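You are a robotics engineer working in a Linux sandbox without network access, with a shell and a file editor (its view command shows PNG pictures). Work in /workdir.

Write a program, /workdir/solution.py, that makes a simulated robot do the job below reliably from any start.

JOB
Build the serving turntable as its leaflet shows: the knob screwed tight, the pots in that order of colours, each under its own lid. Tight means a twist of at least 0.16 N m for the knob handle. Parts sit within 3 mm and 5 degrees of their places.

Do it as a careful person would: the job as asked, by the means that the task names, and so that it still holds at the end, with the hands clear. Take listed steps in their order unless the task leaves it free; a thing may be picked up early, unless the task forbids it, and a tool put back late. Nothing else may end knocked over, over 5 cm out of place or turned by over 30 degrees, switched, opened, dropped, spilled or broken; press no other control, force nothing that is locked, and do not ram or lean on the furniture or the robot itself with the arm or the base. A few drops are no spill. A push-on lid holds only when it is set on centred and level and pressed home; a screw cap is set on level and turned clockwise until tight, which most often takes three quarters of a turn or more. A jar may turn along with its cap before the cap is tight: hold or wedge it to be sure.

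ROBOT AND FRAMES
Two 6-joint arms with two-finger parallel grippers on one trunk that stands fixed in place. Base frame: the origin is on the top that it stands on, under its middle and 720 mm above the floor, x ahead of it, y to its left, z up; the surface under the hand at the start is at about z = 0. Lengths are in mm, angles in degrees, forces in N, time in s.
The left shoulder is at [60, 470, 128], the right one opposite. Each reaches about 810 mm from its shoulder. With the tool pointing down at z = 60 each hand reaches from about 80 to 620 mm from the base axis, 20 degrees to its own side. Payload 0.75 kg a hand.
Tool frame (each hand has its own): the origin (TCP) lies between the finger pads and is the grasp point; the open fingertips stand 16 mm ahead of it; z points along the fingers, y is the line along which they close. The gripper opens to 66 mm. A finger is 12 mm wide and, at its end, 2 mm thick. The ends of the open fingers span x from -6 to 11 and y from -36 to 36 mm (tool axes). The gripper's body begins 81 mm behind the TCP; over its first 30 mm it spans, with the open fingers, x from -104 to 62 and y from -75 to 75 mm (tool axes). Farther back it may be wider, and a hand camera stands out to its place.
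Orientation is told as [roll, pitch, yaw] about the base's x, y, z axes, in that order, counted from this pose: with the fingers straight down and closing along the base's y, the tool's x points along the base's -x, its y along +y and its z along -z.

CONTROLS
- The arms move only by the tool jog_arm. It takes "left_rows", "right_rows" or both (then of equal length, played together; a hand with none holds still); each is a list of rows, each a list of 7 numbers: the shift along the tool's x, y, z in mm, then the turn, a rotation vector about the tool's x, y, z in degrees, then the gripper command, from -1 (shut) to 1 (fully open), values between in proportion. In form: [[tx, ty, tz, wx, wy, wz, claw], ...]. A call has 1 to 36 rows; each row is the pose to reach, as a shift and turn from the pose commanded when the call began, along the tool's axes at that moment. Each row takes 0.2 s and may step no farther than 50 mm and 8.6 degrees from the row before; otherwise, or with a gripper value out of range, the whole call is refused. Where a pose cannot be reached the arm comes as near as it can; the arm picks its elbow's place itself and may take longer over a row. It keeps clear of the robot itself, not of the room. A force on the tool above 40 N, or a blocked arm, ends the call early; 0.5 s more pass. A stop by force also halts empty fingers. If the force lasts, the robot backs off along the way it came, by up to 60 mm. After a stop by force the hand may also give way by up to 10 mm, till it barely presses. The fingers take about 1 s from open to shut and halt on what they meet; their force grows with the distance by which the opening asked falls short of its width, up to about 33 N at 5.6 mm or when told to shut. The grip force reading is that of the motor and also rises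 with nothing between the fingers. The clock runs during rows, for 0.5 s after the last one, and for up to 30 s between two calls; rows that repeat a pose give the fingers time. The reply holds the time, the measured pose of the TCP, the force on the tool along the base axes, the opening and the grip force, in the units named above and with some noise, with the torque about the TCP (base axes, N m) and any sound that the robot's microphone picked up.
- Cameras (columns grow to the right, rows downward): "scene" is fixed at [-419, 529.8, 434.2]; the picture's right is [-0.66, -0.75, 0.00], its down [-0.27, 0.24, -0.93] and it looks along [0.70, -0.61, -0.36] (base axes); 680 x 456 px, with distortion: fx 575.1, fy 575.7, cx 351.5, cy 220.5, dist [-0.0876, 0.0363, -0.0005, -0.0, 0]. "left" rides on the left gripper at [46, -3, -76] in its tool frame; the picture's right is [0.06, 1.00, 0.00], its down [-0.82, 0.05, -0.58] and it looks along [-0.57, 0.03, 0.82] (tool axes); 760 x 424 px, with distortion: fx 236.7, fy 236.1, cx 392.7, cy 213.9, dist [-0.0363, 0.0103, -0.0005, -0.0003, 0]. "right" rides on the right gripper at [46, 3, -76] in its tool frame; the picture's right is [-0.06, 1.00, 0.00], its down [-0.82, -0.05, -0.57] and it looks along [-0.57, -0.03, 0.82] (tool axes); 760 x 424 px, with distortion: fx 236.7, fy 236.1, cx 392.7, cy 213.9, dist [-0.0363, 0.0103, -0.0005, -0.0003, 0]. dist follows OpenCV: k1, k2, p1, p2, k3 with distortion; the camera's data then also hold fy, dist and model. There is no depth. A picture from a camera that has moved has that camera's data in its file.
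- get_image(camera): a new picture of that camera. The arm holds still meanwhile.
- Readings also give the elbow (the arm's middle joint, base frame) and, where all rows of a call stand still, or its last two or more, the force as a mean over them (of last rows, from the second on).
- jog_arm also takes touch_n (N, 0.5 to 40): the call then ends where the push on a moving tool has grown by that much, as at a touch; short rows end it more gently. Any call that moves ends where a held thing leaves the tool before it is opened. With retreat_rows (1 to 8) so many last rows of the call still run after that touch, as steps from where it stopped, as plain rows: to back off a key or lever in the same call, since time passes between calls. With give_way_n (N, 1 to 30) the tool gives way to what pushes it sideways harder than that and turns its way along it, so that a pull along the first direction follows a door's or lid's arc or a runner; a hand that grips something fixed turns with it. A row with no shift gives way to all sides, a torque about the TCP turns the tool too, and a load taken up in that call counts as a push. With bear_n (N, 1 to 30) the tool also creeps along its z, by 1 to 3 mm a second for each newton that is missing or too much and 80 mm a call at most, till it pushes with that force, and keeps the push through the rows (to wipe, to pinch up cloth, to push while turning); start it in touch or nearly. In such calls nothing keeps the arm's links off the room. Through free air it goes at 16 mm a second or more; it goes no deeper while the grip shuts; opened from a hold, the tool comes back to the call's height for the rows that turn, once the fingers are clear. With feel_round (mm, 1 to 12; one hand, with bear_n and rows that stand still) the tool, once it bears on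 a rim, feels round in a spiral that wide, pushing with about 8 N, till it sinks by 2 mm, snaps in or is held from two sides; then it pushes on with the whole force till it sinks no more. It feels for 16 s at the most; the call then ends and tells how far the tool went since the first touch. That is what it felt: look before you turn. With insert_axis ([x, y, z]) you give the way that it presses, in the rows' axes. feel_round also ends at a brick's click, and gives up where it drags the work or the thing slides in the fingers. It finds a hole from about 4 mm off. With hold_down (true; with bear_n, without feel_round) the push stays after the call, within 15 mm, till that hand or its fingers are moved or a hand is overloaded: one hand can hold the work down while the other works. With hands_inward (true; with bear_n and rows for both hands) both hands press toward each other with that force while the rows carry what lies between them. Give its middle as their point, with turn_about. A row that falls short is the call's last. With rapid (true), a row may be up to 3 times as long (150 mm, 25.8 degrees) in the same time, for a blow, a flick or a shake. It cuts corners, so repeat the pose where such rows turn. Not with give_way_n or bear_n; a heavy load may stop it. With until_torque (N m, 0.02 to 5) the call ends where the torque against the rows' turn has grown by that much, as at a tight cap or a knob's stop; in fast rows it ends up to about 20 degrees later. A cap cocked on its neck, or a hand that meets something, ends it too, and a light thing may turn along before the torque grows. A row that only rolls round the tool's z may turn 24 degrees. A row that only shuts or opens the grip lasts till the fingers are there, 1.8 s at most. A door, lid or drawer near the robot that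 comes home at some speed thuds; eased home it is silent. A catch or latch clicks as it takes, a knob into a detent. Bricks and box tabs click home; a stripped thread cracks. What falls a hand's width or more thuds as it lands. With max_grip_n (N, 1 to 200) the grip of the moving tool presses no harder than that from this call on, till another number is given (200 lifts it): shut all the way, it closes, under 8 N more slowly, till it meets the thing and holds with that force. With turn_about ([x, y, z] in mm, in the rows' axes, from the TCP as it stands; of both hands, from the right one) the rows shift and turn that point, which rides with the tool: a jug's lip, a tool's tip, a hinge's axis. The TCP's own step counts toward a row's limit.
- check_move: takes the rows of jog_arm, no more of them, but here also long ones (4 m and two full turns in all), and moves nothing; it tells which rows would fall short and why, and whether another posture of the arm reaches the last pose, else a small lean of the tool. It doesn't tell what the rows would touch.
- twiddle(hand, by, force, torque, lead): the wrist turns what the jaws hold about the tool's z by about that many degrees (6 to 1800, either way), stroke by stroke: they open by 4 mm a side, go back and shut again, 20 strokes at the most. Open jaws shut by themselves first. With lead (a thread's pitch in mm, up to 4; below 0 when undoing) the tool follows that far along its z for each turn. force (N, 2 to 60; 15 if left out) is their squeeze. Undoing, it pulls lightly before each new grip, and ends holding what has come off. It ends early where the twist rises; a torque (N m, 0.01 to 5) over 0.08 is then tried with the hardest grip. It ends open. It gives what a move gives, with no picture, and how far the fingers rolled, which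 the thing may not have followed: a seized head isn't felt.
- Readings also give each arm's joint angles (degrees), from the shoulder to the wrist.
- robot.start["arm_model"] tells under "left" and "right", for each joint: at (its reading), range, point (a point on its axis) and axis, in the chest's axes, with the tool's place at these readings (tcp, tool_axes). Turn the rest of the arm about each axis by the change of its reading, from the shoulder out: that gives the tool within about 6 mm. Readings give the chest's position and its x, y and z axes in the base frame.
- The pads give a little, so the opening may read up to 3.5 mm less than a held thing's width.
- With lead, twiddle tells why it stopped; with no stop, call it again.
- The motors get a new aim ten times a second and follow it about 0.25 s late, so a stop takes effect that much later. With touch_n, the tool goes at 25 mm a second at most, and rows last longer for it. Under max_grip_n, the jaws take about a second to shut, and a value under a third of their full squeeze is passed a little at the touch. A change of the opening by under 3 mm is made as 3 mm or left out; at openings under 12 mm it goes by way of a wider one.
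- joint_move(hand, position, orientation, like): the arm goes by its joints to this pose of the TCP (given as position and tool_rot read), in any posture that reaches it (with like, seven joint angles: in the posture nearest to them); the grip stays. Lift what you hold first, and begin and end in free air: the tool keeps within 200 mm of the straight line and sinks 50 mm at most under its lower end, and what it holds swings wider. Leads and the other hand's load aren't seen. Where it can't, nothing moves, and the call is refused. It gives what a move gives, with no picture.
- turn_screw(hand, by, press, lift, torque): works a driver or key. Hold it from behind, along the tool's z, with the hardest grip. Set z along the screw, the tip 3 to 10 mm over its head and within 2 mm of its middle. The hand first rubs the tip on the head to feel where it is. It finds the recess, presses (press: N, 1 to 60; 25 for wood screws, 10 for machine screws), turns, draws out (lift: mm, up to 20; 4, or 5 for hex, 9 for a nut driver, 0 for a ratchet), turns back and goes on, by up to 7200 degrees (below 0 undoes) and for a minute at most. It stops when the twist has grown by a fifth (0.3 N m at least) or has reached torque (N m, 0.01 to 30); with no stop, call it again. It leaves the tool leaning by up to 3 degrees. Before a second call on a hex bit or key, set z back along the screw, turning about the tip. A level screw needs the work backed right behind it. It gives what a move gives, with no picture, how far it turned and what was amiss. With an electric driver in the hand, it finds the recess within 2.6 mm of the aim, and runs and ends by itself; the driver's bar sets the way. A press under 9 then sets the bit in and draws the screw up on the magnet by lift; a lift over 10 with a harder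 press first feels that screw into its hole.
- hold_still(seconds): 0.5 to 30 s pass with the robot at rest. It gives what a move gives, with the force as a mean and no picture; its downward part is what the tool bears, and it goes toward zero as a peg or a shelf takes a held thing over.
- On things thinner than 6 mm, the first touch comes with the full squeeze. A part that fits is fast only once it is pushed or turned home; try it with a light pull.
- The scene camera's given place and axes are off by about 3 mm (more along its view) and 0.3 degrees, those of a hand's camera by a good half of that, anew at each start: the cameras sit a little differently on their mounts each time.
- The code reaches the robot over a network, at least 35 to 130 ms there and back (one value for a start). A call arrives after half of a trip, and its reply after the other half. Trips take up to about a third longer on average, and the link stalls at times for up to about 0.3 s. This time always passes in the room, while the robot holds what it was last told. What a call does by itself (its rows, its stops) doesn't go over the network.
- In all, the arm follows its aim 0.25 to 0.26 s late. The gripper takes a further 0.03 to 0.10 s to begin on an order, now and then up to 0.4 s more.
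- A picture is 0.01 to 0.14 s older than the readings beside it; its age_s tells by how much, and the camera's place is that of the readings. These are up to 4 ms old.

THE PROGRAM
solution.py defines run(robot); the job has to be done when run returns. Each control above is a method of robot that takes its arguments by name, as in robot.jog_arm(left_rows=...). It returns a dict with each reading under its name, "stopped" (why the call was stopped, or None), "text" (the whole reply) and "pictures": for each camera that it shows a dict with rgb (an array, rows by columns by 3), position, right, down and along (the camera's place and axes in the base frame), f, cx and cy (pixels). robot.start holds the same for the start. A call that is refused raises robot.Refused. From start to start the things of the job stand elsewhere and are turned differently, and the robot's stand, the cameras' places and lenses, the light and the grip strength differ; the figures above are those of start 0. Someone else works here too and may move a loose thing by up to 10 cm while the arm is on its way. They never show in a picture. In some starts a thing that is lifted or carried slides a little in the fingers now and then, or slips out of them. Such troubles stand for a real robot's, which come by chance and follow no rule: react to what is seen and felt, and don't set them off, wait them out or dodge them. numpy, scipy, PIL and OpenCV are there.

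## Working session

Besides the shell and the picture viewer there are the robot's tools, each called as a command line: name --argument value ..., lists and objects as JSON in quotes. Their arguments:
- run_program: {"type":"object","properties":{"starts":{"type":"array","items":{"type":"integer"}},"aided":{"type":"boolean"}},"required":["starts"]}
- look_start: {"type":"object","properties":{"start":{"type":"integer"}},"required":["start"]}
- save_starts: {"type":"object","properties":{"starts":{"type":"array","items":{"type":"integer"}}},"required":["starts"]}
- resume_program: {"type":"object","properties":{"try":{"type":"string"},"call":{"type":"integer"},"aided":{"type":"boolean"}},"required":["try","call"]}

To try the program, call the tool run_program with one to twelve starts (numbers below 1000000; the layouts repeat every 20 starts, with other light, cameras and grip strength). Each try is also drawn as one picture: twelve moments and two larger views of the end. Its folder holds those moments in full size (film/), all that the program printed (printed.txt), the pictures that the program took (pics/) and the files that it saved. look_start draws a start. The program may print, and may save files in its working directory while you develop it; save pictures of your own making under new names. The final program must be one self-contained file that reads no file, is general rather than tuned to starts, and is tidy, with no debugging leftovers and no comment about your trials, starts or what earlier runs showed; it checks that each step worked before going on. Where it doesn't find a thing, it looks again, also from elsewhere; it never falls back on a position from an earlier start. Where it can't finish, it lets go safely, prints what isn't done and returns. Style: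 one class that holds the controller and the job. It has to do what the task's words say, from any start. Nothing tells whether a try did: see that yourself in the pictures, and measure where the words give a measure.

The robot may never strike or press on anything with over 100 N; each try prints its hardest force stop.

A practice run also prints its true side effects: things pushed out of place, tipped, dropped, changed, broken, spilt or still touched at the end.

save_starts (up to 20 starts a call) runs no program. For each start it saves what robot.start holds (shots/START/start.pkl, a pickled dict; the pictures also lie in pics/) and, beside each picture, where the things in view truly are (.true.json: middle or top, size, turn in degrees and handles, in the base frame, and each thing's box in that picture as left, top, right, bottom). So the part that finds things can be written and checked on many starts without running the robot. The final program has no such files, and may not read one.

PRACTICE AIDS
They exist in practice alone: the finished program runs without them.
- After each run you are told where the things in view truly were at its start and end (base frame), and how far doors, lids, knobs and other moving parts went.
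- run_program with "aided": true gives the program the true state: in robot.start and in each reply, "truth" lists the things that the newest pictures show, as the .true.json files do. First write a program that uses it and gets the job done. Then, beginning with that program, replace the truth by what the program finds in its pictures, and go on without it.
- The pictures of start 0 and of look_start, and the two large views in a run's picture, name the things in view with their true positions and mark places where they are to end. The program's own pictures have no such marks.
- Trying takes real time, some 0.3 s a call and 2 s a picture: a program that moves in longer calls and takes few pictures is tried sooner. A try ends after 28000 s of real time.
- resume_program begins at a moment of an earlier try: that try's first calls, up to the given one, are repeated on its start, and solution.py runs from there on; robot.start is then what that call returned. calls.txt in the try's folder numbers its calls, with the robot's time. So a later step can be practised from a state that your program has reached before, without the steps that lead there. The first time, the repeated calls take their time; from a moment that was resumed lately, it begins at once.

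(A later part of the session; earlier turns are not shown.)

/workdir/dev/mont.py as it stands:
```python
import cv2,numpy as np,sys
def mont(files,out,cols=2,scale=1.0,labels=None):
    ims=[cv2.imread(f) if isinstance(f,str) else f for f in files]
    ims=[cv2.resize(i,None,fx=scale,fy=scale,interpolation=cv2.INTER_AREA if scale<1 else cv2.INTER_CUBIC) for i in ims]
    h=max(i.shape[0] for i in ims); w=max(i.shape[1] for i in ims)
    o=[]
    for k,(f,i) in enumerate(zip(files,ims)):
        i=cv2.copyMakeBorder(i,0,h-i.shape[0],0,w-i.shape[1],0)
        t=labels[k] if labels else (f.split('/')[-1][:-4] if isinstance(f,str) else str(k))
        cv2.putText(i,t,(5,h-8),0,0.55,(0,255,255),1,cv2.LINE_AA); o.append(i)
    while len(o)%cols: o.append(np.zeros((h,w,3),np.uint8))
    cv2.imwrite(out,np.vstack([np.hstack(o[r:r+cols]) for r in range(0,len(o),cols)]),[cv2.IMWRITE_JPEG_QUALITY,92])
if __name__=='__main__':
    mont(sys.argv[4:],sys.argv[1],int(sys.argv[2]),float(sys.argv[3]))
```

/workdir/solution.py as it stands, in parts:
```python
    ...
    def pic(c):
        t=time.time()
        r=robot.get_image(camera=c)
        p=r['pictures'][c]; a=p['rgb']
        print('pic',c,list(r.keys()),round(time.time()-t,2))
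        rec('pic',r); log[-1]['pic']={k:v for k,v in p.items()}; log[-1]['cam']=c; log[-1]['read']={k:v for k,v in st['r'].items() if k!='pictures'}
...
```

View /workdir/view/a.jpg

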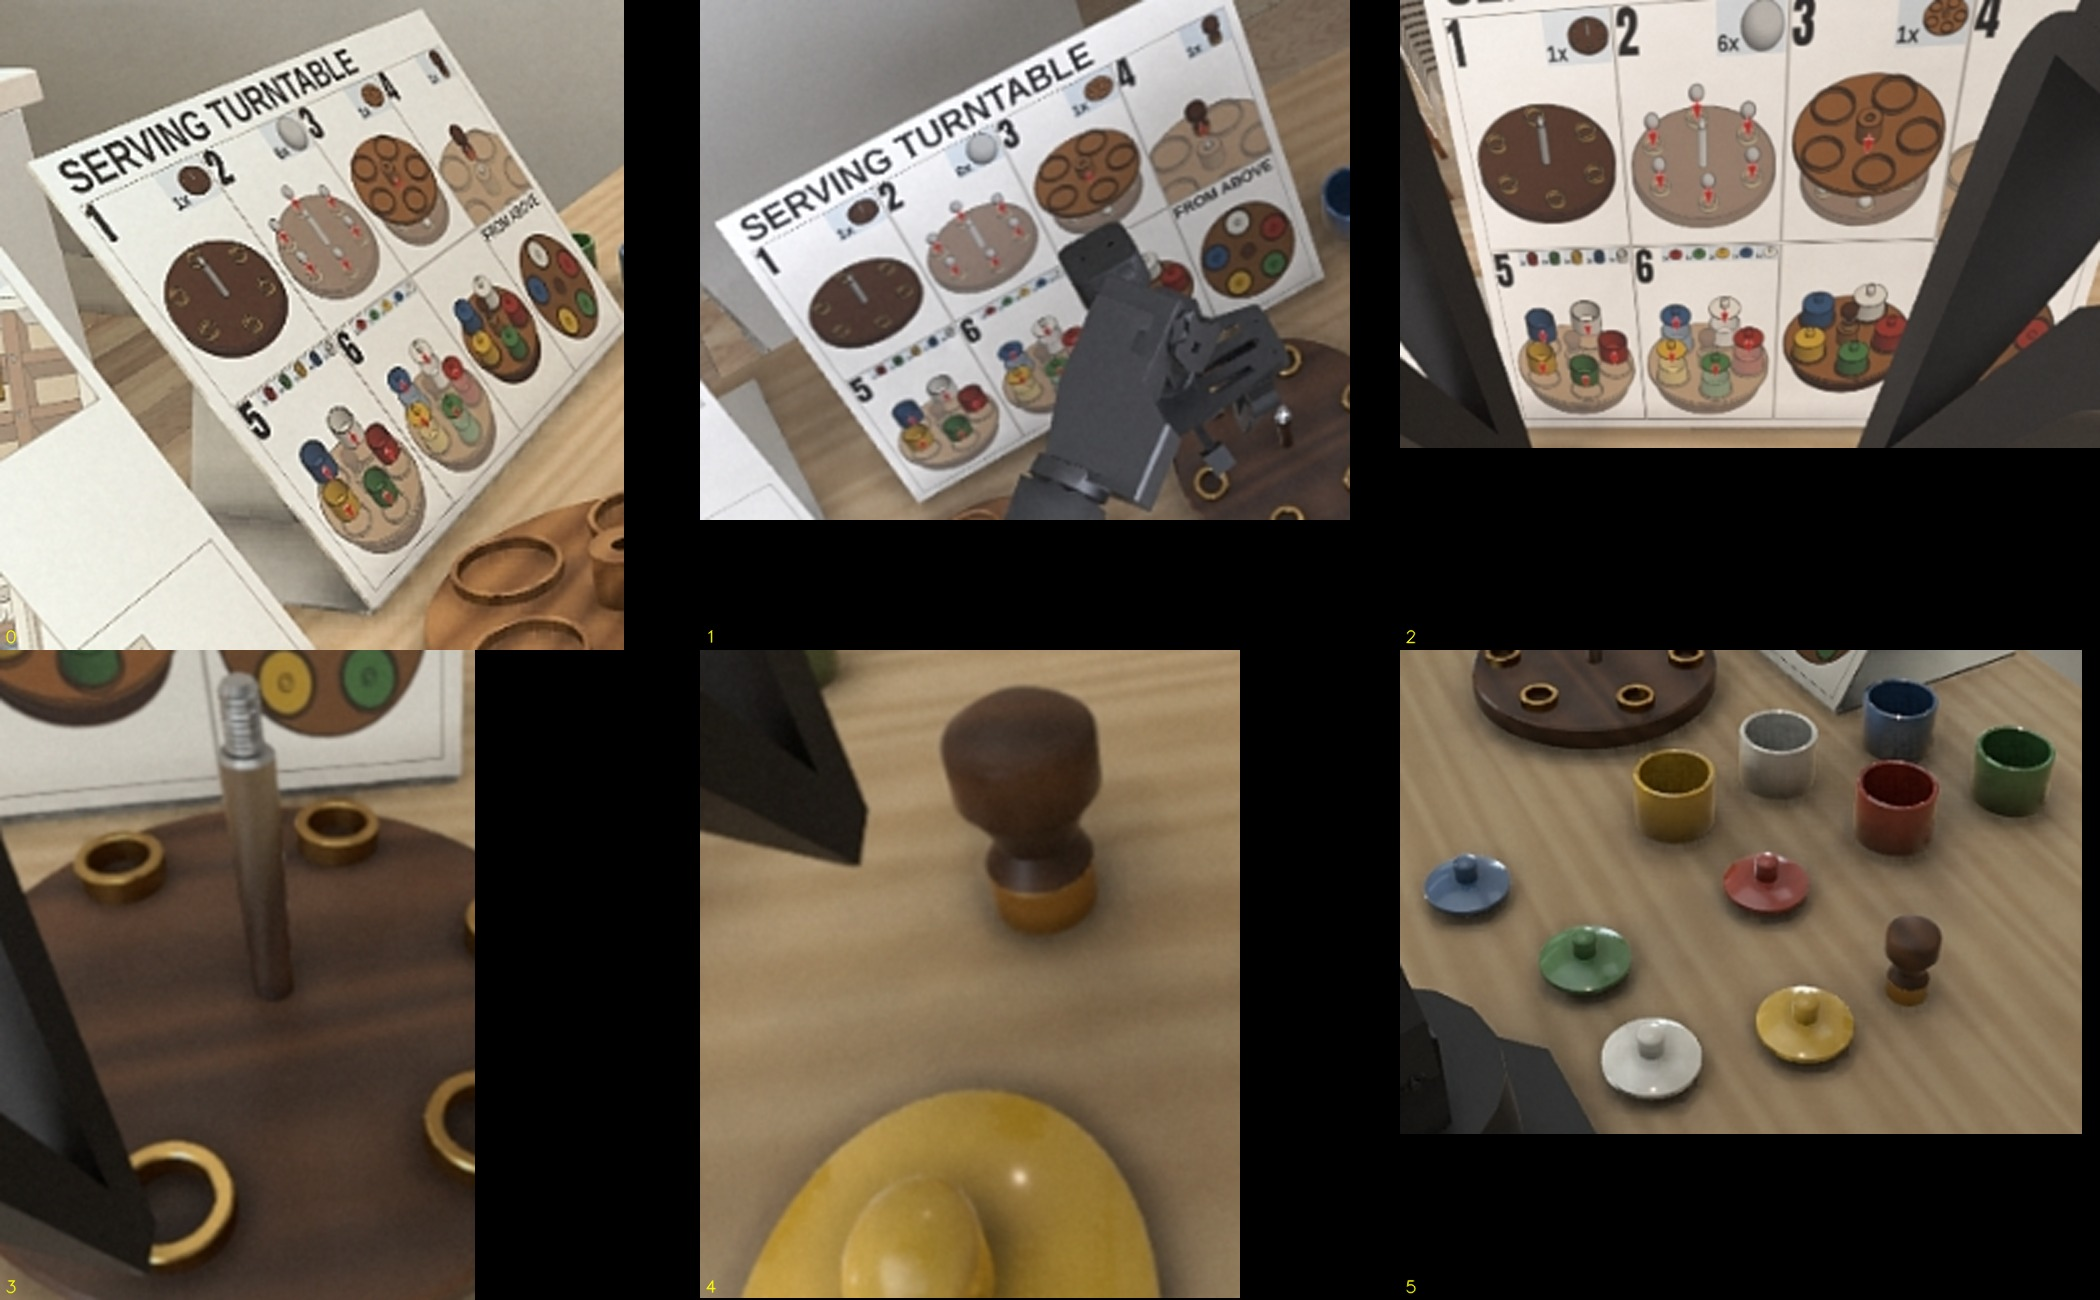

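```bash
cd /workdir; cat > dev/kin.py <<'E'
import numpy as np
from scipy.spatial.transform import Rotation as Rot
R0=np.diag([-1.,1,-1])
def rot(rpy): return Rot.from_euler('xyz',rpy,degrees=True).as_matrix()@R0
def rv(w): return Rot.from_rotvec(w,degrees=True).as_matrix()
def lg(R): return Rot.from_matrix(R).as_rotvec(degrees=True)
J=[0,1,3,4,5,6]
class Kin:
    def __init__(s,start,h):
        m=start['arm_model'][h]; c=np.array(start['chest position'])
        s.at=np.array(m['at'])[J]; s.pt=np.array(m['point'])[J]+c; s.ax=np.array(m['axis'])[J]; s.ax/=np.linalg.norm(s.ax,axis=1)[:,None]
        s.p=np.array(m['tcp'])+c; u,_,v=np.linalg.svd(np.array(m['tool_axes']).T); s.R=u@v
    def fk(s,q,full=False):
        R=np.eye(3); t=np.zeros(3); A=[];P=[]
        for i in range(6):
            A.append(R@s.ax[i]); P.append(R@s.pt[i]+t)
            Ri=rv(s.ax[i]*(q[i]-s.at[i])); t=t+R@(s.pt[i]-Ri@s.pt[i]); R=R@Ri
        p=R@s.p+t; A=np.array(A); P=np.array(P)
        if full: return p,R@s.R,np.vstack([np.cross(A,p-P).T*np.pi/180,A.T]),P,A
        return p,R@s.R
    def ik(s,p,R,q):
        q=np.array(q,float)
        for _ in range(30):
            a,b,Jm,_,_=s.fk(q,True); e=np.r_[p-a,lg(R@b.T)]
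            d=np.linalg.solve(Jm,e); d*=min(1,20/np.abs(d).max()); q+=d
            if np.abs(d).max()<1e-4: break
        return q
E
python3 - <<'E'
import sys,pickle; sys.path.insert(0,'dev')
from kin import *
np.set_printoptions(precision=2,suppress=True,linewidth=200)
st=pickle.load(open('shots/0/start.pkl','rb')); log=pickle.load(open('runs/004_start0/log.pkl','rb'))
print(log[1]['text'][:600], log[1]['taken'])
for h in ['left','right']:
    k=Kin(st,h); last=None
    print(np.linalg.norm(np.diff(np.vstack([k.pt,k.p]),axis=0),axis=1))
    for d in log:
        if d['tag']!='move': continue
        q=np.array(d[h+'_joint angles'])[J]
        if last is not None and np.abs(q-last).max()<.3: continue
        last=q
        p,R=k.fk(q); print(h,q,np.array(d[h+'_position'])-p,lg(rot(d[h+'_tool_rot'])@R.T))
for d in log:
    if d['tag']=='pic' and d['cam']!='scene':
        h=d['cam']; r=d['read']; R=rot(r[h+'_tool_rot']); p=d['pic']
        print(h,R.T@(p['position']-np.array(r[h+'_position'])),R.T@p['along']*100,R.T@p['right']*100)
E
```

```text
taken 
[ 48.   305.92 200.   100.02 104.81  95.01]
left [ 56.8  35.6  33.1   0.2 112.8  56.8] [0.1  0.   0.14] [-0.05 -0.03  0.02]
left [ 56.9  43.7  21.7 -12.5 104.8  53. ] [ 0.16 -0.03  0.34] [-0.08 -0.01  0.01]
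left [ 56.8  49.4  14.6 -12.6 105.7  52.6] [-0.17 -0.32  0.04] [-0.04 -0.02 -0.  ]
left [ 46.9  27.8  68.9 -11.4  74.7  48.8] [ 0.38  0.18 -0.47] [-0.01 -0.   -0.01]
left [47.   6.8 86.8 -0.2 85.7 47. ] [-0.42  0.08 -0.06] [ 0.08  0.07 -0.04]
left [46.7  8.1 99.5  0.2 70.7 46.7] [-0.42 -0.28  0.27] [-0.03 -0.03 -0.13]
left [ 44.8  15.5 100.7   0.   64.1  44.8] [ 0.34 -0.46  0.13] [-0.01 -0.07 -0.05]
left [ 39.8  16.4  79.2  19.1 107.3  41.5] [-0.43 -0.07 -0.34] [ 0.06  0.07 -0.14]
left [ 69.8 -11.3 108.9   0.7  83.8  70.4] [-0.39 -0.59  0.21] [-0.09  0.02 -0.04]
left [ 69.2 -11.4 132.2  -0.3  57.7  69. ] [0.13 0.34 0.06] [ 0.01  0.02 -0.  ]
left [ 41.9 -19.5 107.6  -0.1  92.8  41.7] [-0.28 -0.25  0.32] [-0.07  0.04  0.05]
[ 48.   305.9  199.96 100.02 104.81  95.01]
right [ 22.   -3.2  81.5  -0.2 102.3  21.9] [-0.05  0.18 -0.3 ] [ 0.01  0.07 -0.01]
right [ 22.2   1.4  78.4  13.  125.3  27.6] [ 0.19 -0.16 -0.43] [ 0.01  0.   -0.03]
right [54.5 22.6 59.5  1.  99.7 54.1] [ 0.06 -0.23  0.17] [-0.02 -0.01 -0.1 ]
right [52.7 26.7 69.6 -0.3 82.7 52.7] [-0.33 -0.32 -0.07] [-0.02  0.09  0.01]
right [60.8 21.4 92.7 -0.2 67.6 60.7] [ 0.3  -0.16  0.12] [-0.03 -0.02 -0.03]
right [ 38.2 -11.8 108.2   0.6  82.6  37.9] [-0.21  0.14  0.25] [ 0.02 -0.03  0.02]
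right [ 37.6  -6.7 123.4   0.8  62.3  37.5] [-0.43 -0.25 -0.06] [-0.07  0.01  0.01]
right [  0.5 -20.2 127.5   0.   74.3   0.4] [-0.33  0.2  -0.38] [0.02 0.05 0.04]
right [ -0.7 -15.2 135.6  -0.1  58.1  -0.7] [-0.48 -0.2  -0.18] [ 0.01  0.05 -0.01]
right [ -8.1 -18.  146.3   7.1  28.3 -13.6] [-0.74  0.01 -0.63] [-0.04  0.16  0.01]
right [ 13.9 -15.2 102.1  -0.7  92.   14.1] [-0.09 -0.2  -0.3 ] [ 0.01 -0.01 -0.03]
left [ 47.31  -1.33 -76.71] [-57.47   3.22  81.77] [ 5.89 99.83  0.21]
left [ 46.77  -2.36 -75.38] [-57.67   3.31  81.63] [ 6.12 99.81  0.29]
left [ 46.91  -2.05 -75.16] [-57.46   3.59  81.77] [ 6.08 99.81 -0.11]
left [ 48.41  -0.92 -73.23] [-57.1    3.81  82.01] [ 5.97 99.82 -0.47]
left [ 47.08  -2.12 -74.49] [-57.33   3.58  81.85] [ 6.14 99.82 -0.07]
left [ 47.03  -1.84 -74.82] [-57.41   3.55  81.8 ] [ 6.17 99.81 -0.  ]
left [ 47.19  -2.02 -75.9 ] [-57.1    3.44  82.03] [ 6.1  99.82  0.07]
left [ 47.99  -1.62 -75.23] [-57.72   3.35  81.59] [ 5.92 99.83  0.1 ]
left [ 47.57  -1.74 -74.15] [-57.48   3.48  81.76] [ 6.1  99.81  0.03]
left [ 46.49  -1.29 -75.73] [-57.48   3.51  81.75] [ 6.06 99.82 -0.03]
right [ 46.07   3.21 -76.31] [-57.31  -3.42  81.88] [-5.86 99.82  0.07]
right [ 45.78   3.71 -76.27] [-57.54  -3.32  81.73] [-5.9  99.83 -0.09]
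right [ 45.75   3.39 -75.81] [-57.5   -3.29  81.74] [-5.88 99.83 -0.13]
right [ 47.09   2.85 -76.22] [-57.47  -3.23  81.77] [-5.79 99.83 -0.13]
right [ 46.08   3.31 -75.57] [-57.39  -3.3   81.83] [-5.83 99.82 -0.07]
right [ 46.04   3.07 -75.44] [-57.42  -3.36  81.81] [-5.85 99.82 -0.01]
right [ 46.25   3.01 -75.77] [-57.81  -3.24  81.54] [-5.97 99.82 -0.24]
right [ 45.98   3.41 -77.09] [-57.26  -3.42  81.92] [-5.86 99.84  0.08]
```

```bash
cd /workdir; cat >> dev/mont.py <<'E'
def crop(f,x0,y0,x1,y1,s,flip=False):
    i=(cv2.imread(f) if isinstance(f,str) else f)[max(0,y0):y1,max(0,x0):x1]
    if flip: i=i[::-1,::-1]
    return cv2.resize(i,None,fx=s,fy=s,interpolation=cv2.INTER_CUBIC)
E
python3 - <<'E'
import cv2,numpy as np,sys
sys.path.insert(0,'dev')
from mont import *
P='runs/004_start0/pics/'
mont([crop(P+'014_left.png',290,40,530,240,3),crop(P+'031_right.png',270,0,510,200,3),crop(P+'036_right.png',320,90,500,300,2.9),crop(P+'040_right.png',330,60,570,260,3),crop(P+'021_left.png',250,70,490,270,3),crop('shots/19/pics/000_scene.png',150,200,430,380,2.6)],'view/a.jpg',3)
E
```

```text
(no output)
```

View /workdir/view/a.jpg

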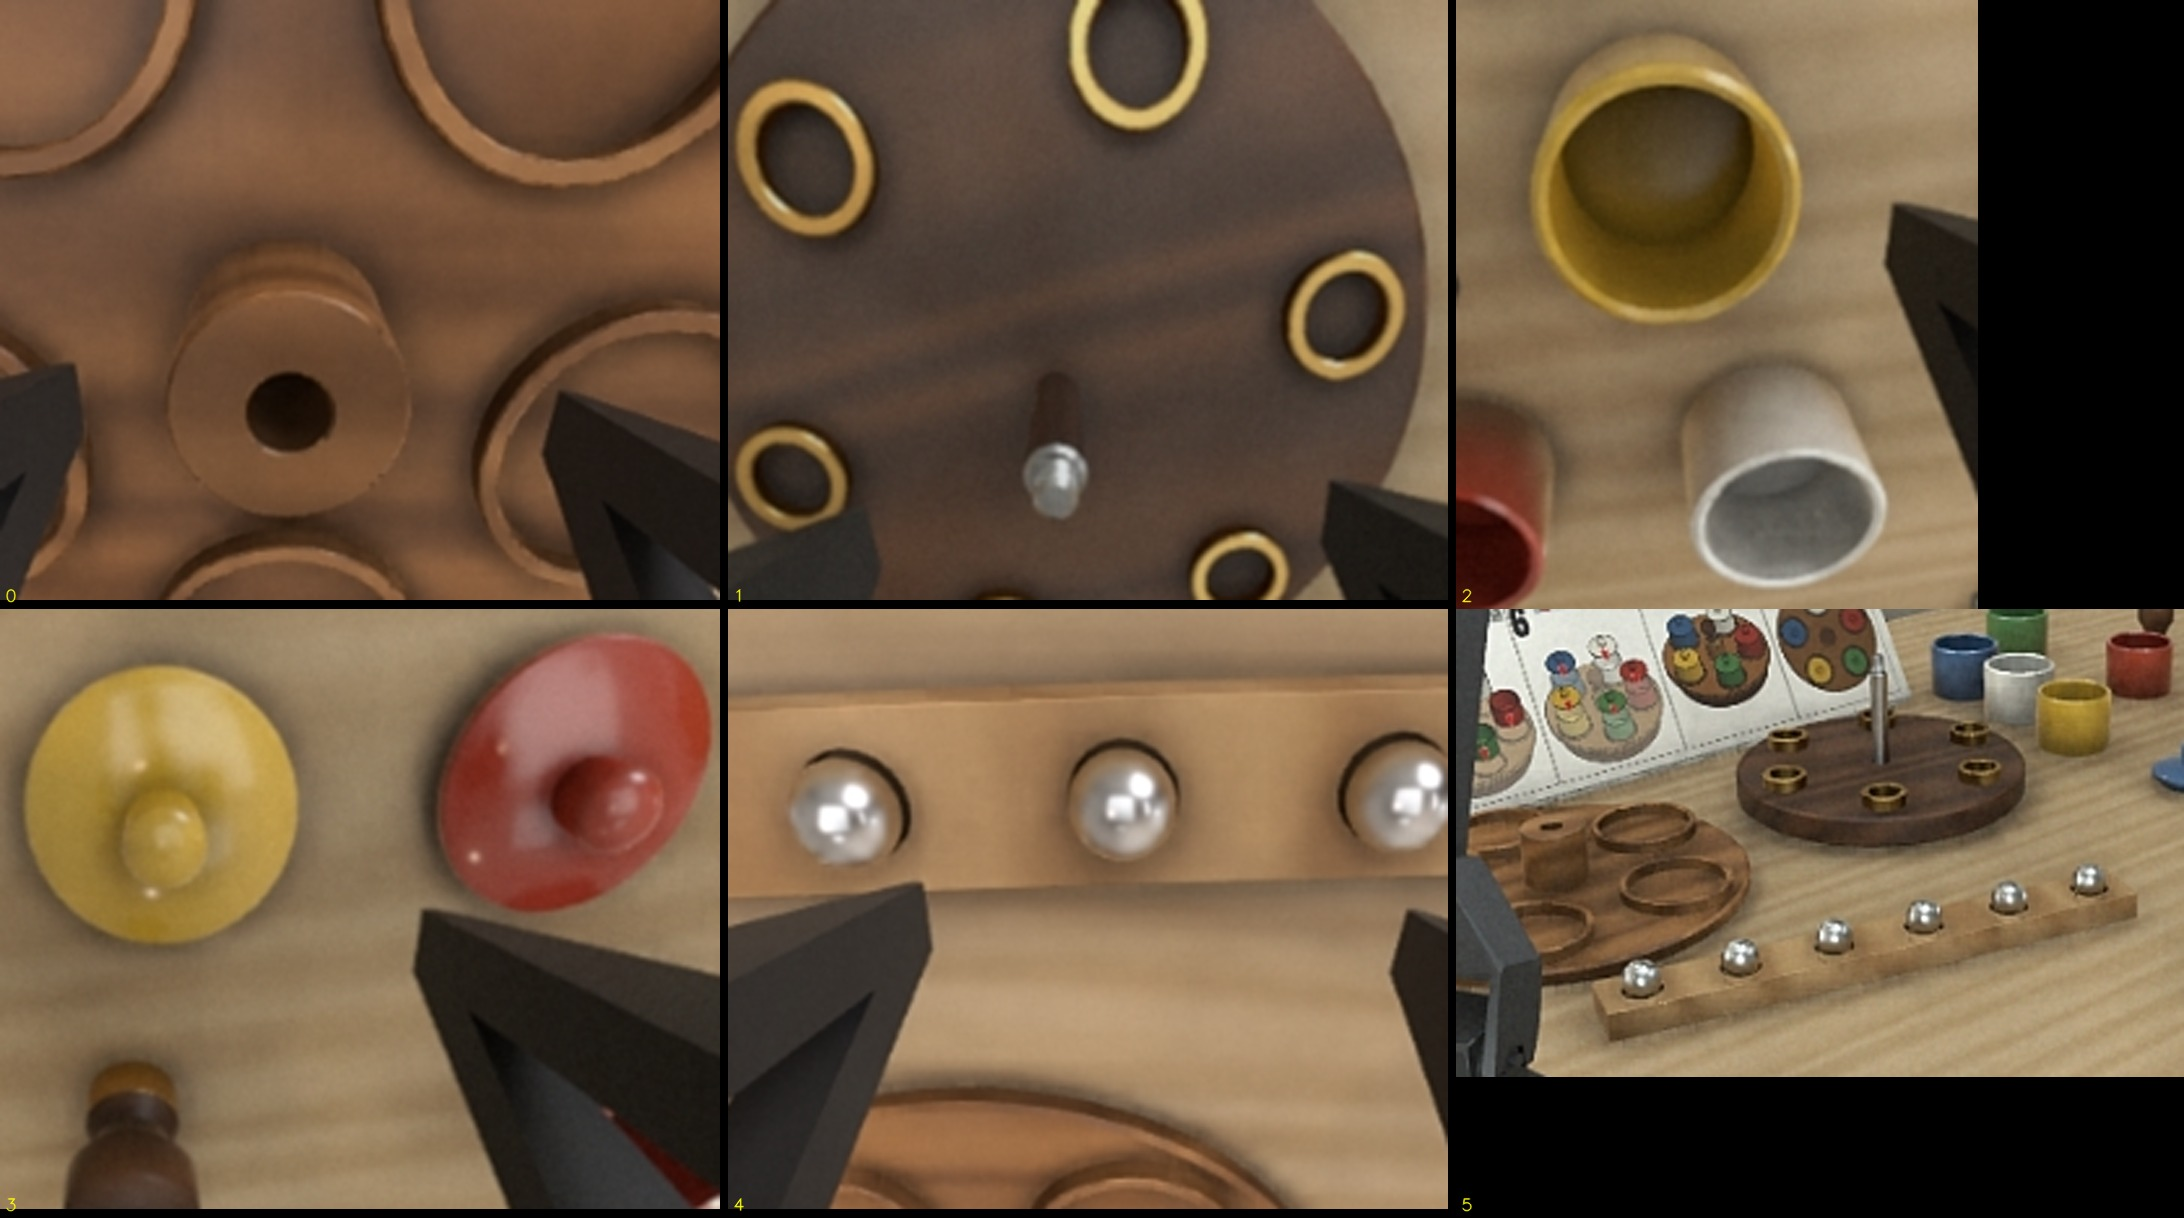

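```bash
cd /workdir; cat > dev/vis0.py <<'E'
import numpy as np, cv2, pickle, json
from scipy.optimize import least_squares
from kin import *
class View:
    def __init__(s,pic):
        s.rgb=pic['rgb']; s.f=np.array([pic['f'],pic['fy']]); s.c=np.array([pic['cx'],pic['cy']]); s.d=np.array(pic['dist'])
        u,_,v=np.linalg.svd(np.array([pic['right'],pic['down'],pic['along']]).T); s.R=u@v; s.p=np.array(pic['position'],float)
        s.R0=s.R.copy(); s.p0=s.p.copy()
        s.img=cv2.GaussianBlur(np.log(s.rgb.astype(np.float32)+25),(0,0),0.7)
        s.mask=np.ones(s.rgb.shape[:2],np.uint8)
    def project(s,X,R=None,p=None):
        R=s.R if R is None else R; p=s.p if p is None else p
        c=(X-p)@R; z=np.maximum(c[...,2],1); x=c[...,0]/z; y=c[...,1]/z
        r=np.minimum(x*x+y*y,6); k=1+r*(s.d[0]+r*s.d[1])
        return np.stack([x*k+2*s.d[2]*x*y+s.d[3]*(r+2*x*x), y*k+s.d[2]*(r+2*y*y)+2*s.d[3]*x*y],-1)*s.f+s.c
    def ray(s,u):
        K=np.array([[s.f[0],0,s.c[0]],[0,s.f[1],s.c[1]],[0,0,1]])
        n=cv2.undistortPointsIter(np.array(u,float).reshape(-1,1,2),K,s.d,None,None,(3,30,1e-9)).reshape(-1,2)
        d=np.c_[n,np.ones(len(n))]@s.R.T
        return d/np.linalg.norm(d,axis=1)[:,None]
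    def onplane(s,u,z):
        d=s.ray(u); return s.p+d*((z-s.p[2])/d[:,2])[:,None]
    def sample(s,img,u,interp=cv2.INTER_LINEAR):
        u=u.astype(np.float32)
        if u.ndim==2: return cv2.remap(img,u[None],None,interp)[0]
        return cv2.remap(img,u,None,interp)
E
python3 - <<'E'
import sys; sys.path.insert(0,'dev')
from vis0 import *
np.set_printoptions(precision=2,suppress=True,linewidth=200)
log=pickle.load(open('runs/004_start0/log.pkl','rb')); pics=[d['pic'] for d in log if d['tag']=='pic']
# ring centres by colour in the pictures that show the base
obs={}
for i in (0,11,12,13,17):
    v=View(pics[i]); a=v.rgb.astype(float); m=((a[...,0]-a[...,2]>55)&(a[...,1]>105)&(a[...,1]/a[...,2]>1.5)).astype(np.uint8)
    cs,hi=cv2.findContours(m,cv2.RETR_CCOMP,cv2.CHAIN_APPROX_NONE); L=[]
    for c,h in zip(cs,hi[0]):
        if h[3]>=0 and 60<cv2.contourArea(c)<1500:
            e=cv2.fitEllipse(c); X=v.onplane([e[0]],26)[0]
            if np.hypot(X[0]-356,X[1]+89)<130: L.append((e[0],X))
    print(i,[(np.round(u,1).tolist(),np.round(X[:2]).tolist()) for u,X in L])
E
```

```text
0 [([186.1, 125.2], [370.0, -191.0]), ([187.8, 55.1], [296.0, -159.0])]
11 [([338.2, 163.8], [387.0, -165.0]), ([462.4, 133.0], [356.0, -17.0]), ([349.9, 98.3], [314.0, -140.0]), ([419.5, 78.9], [299.0, -66.0])]
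12 [([361.1, 212.8], [442.0, -115.0]), ([440.4, 192.5], [424.0, -39.0]), ([475.8, 105.4], [351.0, -17.0]), ([294.9, 52.8], [311.0, -140.0])]
13 []
17 [([579.3, 99.8], [353.0, -187.0]), ([627.5, 24.3], [285.0, -166.0])]<stdin>:8: RuntimeWarning: divide by zero encountered in divide
<stdin>:8: RuntimeWarning: invalid value encountered in divide
```

```bash
cd /workdir; cat > dev/geo.py <<'E'
import sys; sys.path.insert(0,'/workdir/dev')
from vis0 import *
from mont import *
np.set_printoptions(precision=2,suppress=True,linewidth=200)
G=dict(bR=100.,bZ=18.,sR=75.,sO=12.8,sI=9.8,sZ=26.,pR=114.,pZ=8.,wR=72.,wO=33.5,wI=30.,wZ=15.,hR=18.,hI=6.6,hZ=44.,
       cR=28.,cI=24.,cZ=42.,lR=28.,lZ=8.)
def circles(G,kind):
    # cx,cy,z,r,polarity(+1: inside brighter)
    if kind=='base':
        L=[(0,0,G['bZ'],G['bR'],-1)]
        for k in range(6):
            a=np.radians(60*k); c=G['sR']*np.array([np.cos(a),np.sin(a)])
            L+=[(*c,G['sZ'],G['sO'],1),(*c,G['sZ'],G['sI'],-1)]
    if kind=='platter':
        L=[(0,0,G['pZ'],G['pR'],0),(0,0,G['hZ'],G['hI'],-1),(0,0,G['hZ'],G['hR'],0)]
        for k in range(5):
            a=np.radians(72*k+90); c=G['wR']*np.array([np.cos(a),np.sin(a)])
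            L+=[(*c,G['wZ'],G['wO'],1),(*c,G['wZ'],G['wI'],-1)]
    if kind=='pot': L=[(0,0,G['cZ'],G['cR'],0),(0,0,G['cZ'],G['cI'],-1)]
    if kind=='lid': L=[(0,0,G['lZ'],G['lR'],0)]
    return np.array(L,float)
def sample_idx(kind):
    C=circles(G,kind); I=[];A=[]
    for i,c in enumerate(C):
        n=int(np.clip(c[3]*1.0,16,90)); I+=[i]*n; A+=list(np.arange(n)*2*np.pi/n)
    return np.array(I),np.array(A)
def pts(G,o,I,A,dr=0):
    C=circles(G,o['kind'])[I]; y=np.radians(o['yaw']); c,s=np.cos(y),np.sin(y)
    return np.c_[o['x']+c*C[:,0]-s*C[:,1]+(C[:,3]+dr)*np.cos(A),o['y']+s*C[:,0]+c*C[:,1]+(C[:,3]+dr)*np.sin(A),C[:,2]+o.get('z',0)]
def finger_mask(v):
    a=v.rgb.astype(int); m=((a.max(2)<95)&(a.max(2)-a.min(2)<14)).astype(np.uint8)
    m=cv2.morphologyEx(m,cv2.MORPH_OPEN,np.ones((5,5)))
    n,l,st,_=cv2.connectedComponentsWithStats(m); m=np.isin(l,[i for i in range(1,n) if st[i,4]>4000]).astype(np.uint8)
    m=cv2.morphologyEx(m,cv2.MORPH_CLOSE,np.ones((15,15)))
    v.mask=1-cv2.dilate(m,np.ones((9,9))); v.mask[:3]=0;v.mask[-3:]=0;v.mask[:,:3]=0;v.mask[:,-3:]=0
def measure(v,o,w):
    I,A=sample_idx(o['kind']); X=pts(G,o,I,A); u=v.project(X); t=v.project(pts(G,o,I,A+.01))-u; t/=np.linalg.norm(t,axis=1)[:,None]+1e-9
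    n=np.c_[t[:,1],-t[:,0]]; n*=np.sign(((v.project(pts(G,o,I,A,.5))-u)*n).sum(1))[:,None]
    pol=circles(G,o['kind'])[I,4]
    ok=(v.sample(v.mask,u,cv2.INTER_NEAREST)>0)&((X-v.p)@v.R[:,2]>20)
    far=(np.c_[np.cos(A),np.sin(A)]*(X-v.p)[:,:2]).sum(1)>0
    if o['kind'] in('base','platter','pot'): ok&=far|(I>0)
    s=np.arange(-w-1,w+1.01,.5); P=v.sample(v.img,u[:,None]+s[None,:,None]*n[:,None])
    D=P[:,2:]-P[:,:-2]; s=s[1:-1]; M=np.linalg.norm(D,axis=2); M=np.where(pol[:,None]*D.sum(2)>0,0,M)
    pk=(M[:,1:-1]>=M[:,:-2])&(M[:,1:-1]>M[:,2:]); S=np.where(pk,np.sqrt(M[:,1:-1])*np.exp(-.5*(s[1:-1]/(w*.6))**2),0)
    j=S.argmax(1)+1; r=np.arange(len(j)); a,b,c=M[r,j-1],M[r,j],M[r,j+1]
    d=s[j]+.25*(a-c)/np.minimum(a-2*b+c,-1e-6)
    ok&=(S.max(1)>0)&(b>.06)
    return I[ok],A[ok],(u+d[:,None]*n)[ok],n[ok]
def refine(v,objs,ws=(8,6,4,3,2,2)):
    for w in ws:
        M=[(o,)+measure(v,o,w) for o in objs]
        X=np.vstack([pts(G,o,I,A) for o,I,A,u,n in M]); U=np.vstack([m[3] for m in M]); N=np.vstack([m[4] for m in M])
        f=lambda x: np.r_[((v.project(X,rv(x[:3])@v.R,v.p+x[3:])-U)*N).sum(1),x[:3]/10,x[3:]/30]
        r=least_squares(f,np.zeros(6),loss='cauchy',f_scale=w/4)
        v.R=rv(r.x[:3])@v.R; v.p=v.p+r.x[3:]
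    return len(X),np.median(np.abs(r.fun))
def coarse(v,objs,span=7):
    gx=cv2.Sobel(v.img,cv2.CV_32F,1,0)/8; gy=cv2.Sobel(v.img,cv2.CV_32F,0,1)/8
    T=np.dstack([(gx*gx).sum(2),(gx*gy).sum(2),(gy*gy).sum(2)]); m=np.sqrt(T[...,0]+T[...,2])+1e-6
    T=T/(m*m)[...,None]*np.clip(m/.06,0,1)[...,None]**2*v.mask[...,None]; T=np.dstack([T[...,0]-T[...,2],2*T[...,1]]); T=cv2.GaussianBlur(T,(0,0),2.)
    X=np.vstack([pts(G,o,*sample_idx(o['kind'])) for o in objs]); X2=np.vstack([pts(G,o,sample_idx(o['kind'])[0],sample_idx(o['kind'])[1]+.01) for o in objs])
    k=(X-v.p)@v.R[:,2]>30; X=X[k]; X2=X2[k]
    t=v.project(X2)-v.project(X); a=2*np.arctan2(t[:,0],-t[:,1]); E=np.c_[np.cos(a),np.sin(a)]
    tcp=v.p+v.R@np.array([0,-6,89.])
    def sc(x):
        Rr=rv(x[:3]); return (v.sample(T,v.project(X,Rr@v.R,tcp+Rr@(v.p-tcp)+x[3:]))*E).sum()
    rng=np.random.default_rng(0); sg=np.array([span/2]*3+[5]*3); C=rng.normal(size=(4000,6))*sg; S=np.array([sc(x) for x in C])
    for it in range(7):
        b=np.argsort(-S)[:12]; C=np.vstack([C[b],np.repeat(C[b],40,0)+rng.normal(size=(480,6))*sg*.3*.75**it]); S=np.array([sc(x) for x in C])
    x=C[S.argmax()]; Rr=rv(x[:3]); v.R=Rr@v.R; v.p=tcp+Rr@(v.p-tcp)+x[3:]
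def draw(v,objs,s=2):
    im=cv2.resize(v.rgb[...,::-1].copy(),None,fx=s,fy=s,interpolation=cv2.INTER_CUBIC)
    for o in objs:
        X=pts(G,o,*sample_idx(o['kind'])); X=X[(X-v.p)@v.R[:,2]>30]
        for u in v.project(X): cv2.circle(im,tuple(((u+.5)*s-.5).round().astype(int).tolist()),1,(255,255,0),-1)
    return im
def objs_of(things):
    nm={'turntable base':'base','platter':'platter','relish pot':'pot','pot lid':'lid'}
    return [dict(kind=nm[t['name']],x=t['centre'][0],y=t['centre'][1],yaw=t['yaw']) for t in things if t['name'] in nm]
def joint(V,objs,free,w=2):
    M=[(vi,oi)+measure(v,o,w) for vi,v in enumerate(V) for oi,o in enumerate(objs)]; M=[m for m in M if len(m[2])>8]
    nv,no=len(V),len(objs)
    def un(x):
        g=dict(G); g.update({k:G[k]+d for k,d in zip(free,x)}); x=x[len(free):]
        O=[dict(o,x=o['x']+d[0],y=o['y']+d[1],yaw=o['yaw']+d[2]) for o,d in zip(objs,x[:3*no].reshape(-1,3))]
        return g,O,[(rv(d[:3])@v.R,v.p+d[3:]) for v,d in zip(V,x[3*no:].reshape(-1,6))]
    def f(x):
        g,O,C=un(x)
        return np.concatenate([((V[vi].project(pts(g,O[oi],I,A),*C[vi])-u)*n).sum(1) for vi,oi,I,A,u,n in M]+[x*.02]+[np.array([o['x']-o['x0'],o['y']-o['y0']])*.7 for o in O])
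    r=least_squares(f,np.zeros(len(free)+3*no+6*nv),loss='cauchy',f_scale=.4,max_nfev=12)
    g,O,C=un(r.x); G.update(g)
    for o,p in zip(objs,O): o.update(p)
    for v,c in zip(V,C): v.R,v.p=c
    return np.median(np.abs(r.fun))
if __name__=='__main__':
    log=pickle.load(open('runs/004_start0/log.pkl','rb')); pics=[d['pic'] for d in log if d['tag']=='pic']
    objs=objs_of(json.load(open('shots/0/pics/000_scene.true.json'))['things'])
    for o in objs: o['x0'],o['y0']=o['x'],o['y']
    V=[View(pics[i]) for i in (0,1,4,5,6,7,9,10,11,12,13,14,17)]
    for v in V:
        finger_mask(v); coarse(v,objs); print(refine(v,objs),lg(v.R@v.R0.T),v.p-v.p0)
    free=[k for k in G if k not in('bR','cZ')]
    for it,w in enumerate((4,3,2,2)):
        print(joint(V,objs,free,w),{k:round(float(x),1) for k,x in G.items()})
    for v in V: print(lg(v.R@v.R0.T),v.p-v.p0, (v.p+v.R@[0,-6,89])-(v.p0+v.R0@[0,-6,89]))
    print([(o['kind'],round(o['x']-o['x0'],1),round(o['y']-o['y0'],1),round(o['yaw'],1)) for o in objs])
    mont([draw(V[i],objs) for i in (0,3,9,11)],'view/a.jpg',2,.67)
E
time python3 dev/geo.py
```

```text
(475, np.float64(0.6183762928618229)) [ 1.79  1.14 -0.3 ] [ 6.97  8.11 -2.21]
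(287, np.float64(0.6436483612836957)) [1.61 1.14 0.27] [ 3.29  9.04 -1.76]
(219, np.float64(0.6504847831336735)) [ 2.84  0.9  -0.91] [ 4.82 -0.05 -2.66]
(143, np.float64(0.425601298058905)) [ 2.32  1.48 -0.52] [ 4.59  0.43 -0.82]
(360, np.float64(0.7017927954574315)) [ 2.63  2.2  -1.79] [ 9.38 -1.64 -0.35]
(302, np.float64(0.7467179567034132)) [ 2.46  0.55 -1.37] [12.31  6.13 -1.36]
(269, np.float64(0.6007466968827122)) [ 4.82  3.33 -0.88] [ 17.51 -12.6   11.51]
(398, np.float64(0.3378191417811394)) [ 1.68  1.49 -3.47] [-0.14 -2.02  5.84]
(582, np.float64(0.5323207007101094)) [ 1.62  2.81 -3.95] [-0.94 -0.33  5.12]
(319, np.float64(0.6513241328212446)) [ 2.15  2.84 -4.48] [-1.82 -1.69  5.87]
(163, np.float64(0.7514617424407591)) [ 0.21  3.02 -6.44] [0.56 4.42 2.66]
(231, np.float64(0.5662936113397977)) [ 1.95  2.   -6.  ] [-2.5   2.8   3.99]
(322, np.float64(0.476025101073451)) [ 3.    0.7  -4.38] [-3.75  5.25  2.85]
0.3552176246551544 {'bR': 100.0, 'bZ': 19.8, 'sR': 75.1, 'sO': 14.5, 'sI': 10.2, 'sZ': 30.1, 'pR': 115.0, 'pZ': 8.6, 'wR': 74.5, 'wO': 32.7, 'wI': 31.7, 'wZ': 14.2, 'hR': 18.7, 'hI': 6.4, 'hZ': 44.2, 'cR': 27.9, 'cI': 24.1, 'cZ': 42.0, 'lR': 28.1, 'lZ': 8.7}
0.3392692402507511 {'bR': 100.0, 'bZ': 19.9, 'sR': 75.1, 'sO': 14.5, 'sI': 10.3, 'sZ': 30.2, 'pR': 115.4, 'pZ': 7.9, 'wR': 75.2, 'wO': 31.8, 'wI': 32.3, 'wZ': 13.5, 'hR': 18.9, 'hI': 6.5, 'hZ': 44.0, 'cR': 28.0, 'cI': 24.1, 'cZ': 42.0, 'lR': 28.0, 'lZ': 9.2}
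0.2939400632119239 {'bR': 100.0, 'bZ': 20.1, 'sR': 75.2, 'sO': 14.6, 'sI': 10.3, 'sZ': 30.3, 'pR': 115.5, 'pZ': 7.7, 'wR': 75.4, 'wO': 31.3, 'wI': 32.5, 'wZ': 12.8, 'hR': 18.9, 'hI': 6.4, 'hZ': 44.0, 'cR': 28.1, 'cI': 24.1, 'cZ': 42.0, 'lR': 28.0, 'lZ': 9.8}
0.301758537888433 {'bR': 100.0, 'bZ': 20.1, 'sR': 75.2, 'sO': 14.6, 'sI': 10.3, 'sZ': 30.3, 'pR': 115.7, 'pZ': 7.4, 'wR': 75.5, 'wO': 30.5, 'wI': 32.7, 'wZ': 11.7, 'hR': 18.8, 'hI': 6.5, 'hZ': 43.7, 'cR': 28.1, 'cI': 24.2, 'cZ': 42.0, 'lR': 28.0, 'lZ': 9.8}
[ 2.45  0.84 -0.17] [4.85 3.66 0.53] [3.73 6.83 0.12]
[2.27 0.85 0.34] [ 2.62  4.1  -0.48] [ 1.69  6.92 -1.33]
[ 2.45  1.03 -0.92] [3.54 3.28 0.82] [2.21 5.78 0.08]
[ 2.5   1.43 -1.03] [3.89 2.46 0.55] [ 2.05  4.99 -0.38]
[ 2.15  1.27 -1.49] [3.69 3.04 2.61] [1.83 6.36 2.76]
[ 2.34  0.56 -0.87] [8.61 7.16 2.24] [7.95 9.63 2.04]
[ 2.41  1.27 -0.57] [3.63 4.07 2.03] [1.96 6.87 1.24]
[ 1.79  1.66 -3.44] [ 0.77 -2.88  6.93] [-1.88 -0.34  6.78]
[ 1.81  2.95 -3.98] [-0.12 -1.3   6.85] [-4.44 -1.73  4.58]
[ 2.2   2.93 -4.86] [-0.19 -1.54  6.48] [-4.31 -2.43  4.08]
[ 1.52  2.99 -5.87] [0.32 0.02 6.09] [-4.35 -2.34  3.68]
[ 2.5   2.21 -6.03] [-2.14  1.39  4.89] [-5.33 -0.01  3.05]
[ 3.64  0.98 -4.32] [-2.47  1.11  3.85] [-4.    2.39  2.85]
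[('base', np.float64(0.1), np.float64(0.2), np.float64(-83.0)), ('platter', np.float64(0.2), np.float64(2.3), np.float64(-88.9)), ('pot', np.float64(-0.5), np.float64(0.3), np.float64(-108.0)), ('lid', np.float64(-0.1), np.float64(-0.4), np.float64(-123.0)), ('pot', np.float64(0.4), np.float64(-0.1), np.float64(-115.0)), ('lid', np.float64(-0.5), np.float64(-0.2), np.float64(-119.0)), ('pot', np.float64(-0.1), np.float64(-0.1), np.float64(-97.0)), ('lid', np.float64(-0.1), np.float64(-0.2), np.float64(-117.0)), ('pot', np.float64(0.2), np.float64(0.1), np.float64(-111.0)), ('lid', np.float64(0.1), np.float64(0.4), np.float64(-87.0))]
real	0m37.313s
user	0m45.746s
sys	0m0.204s
```

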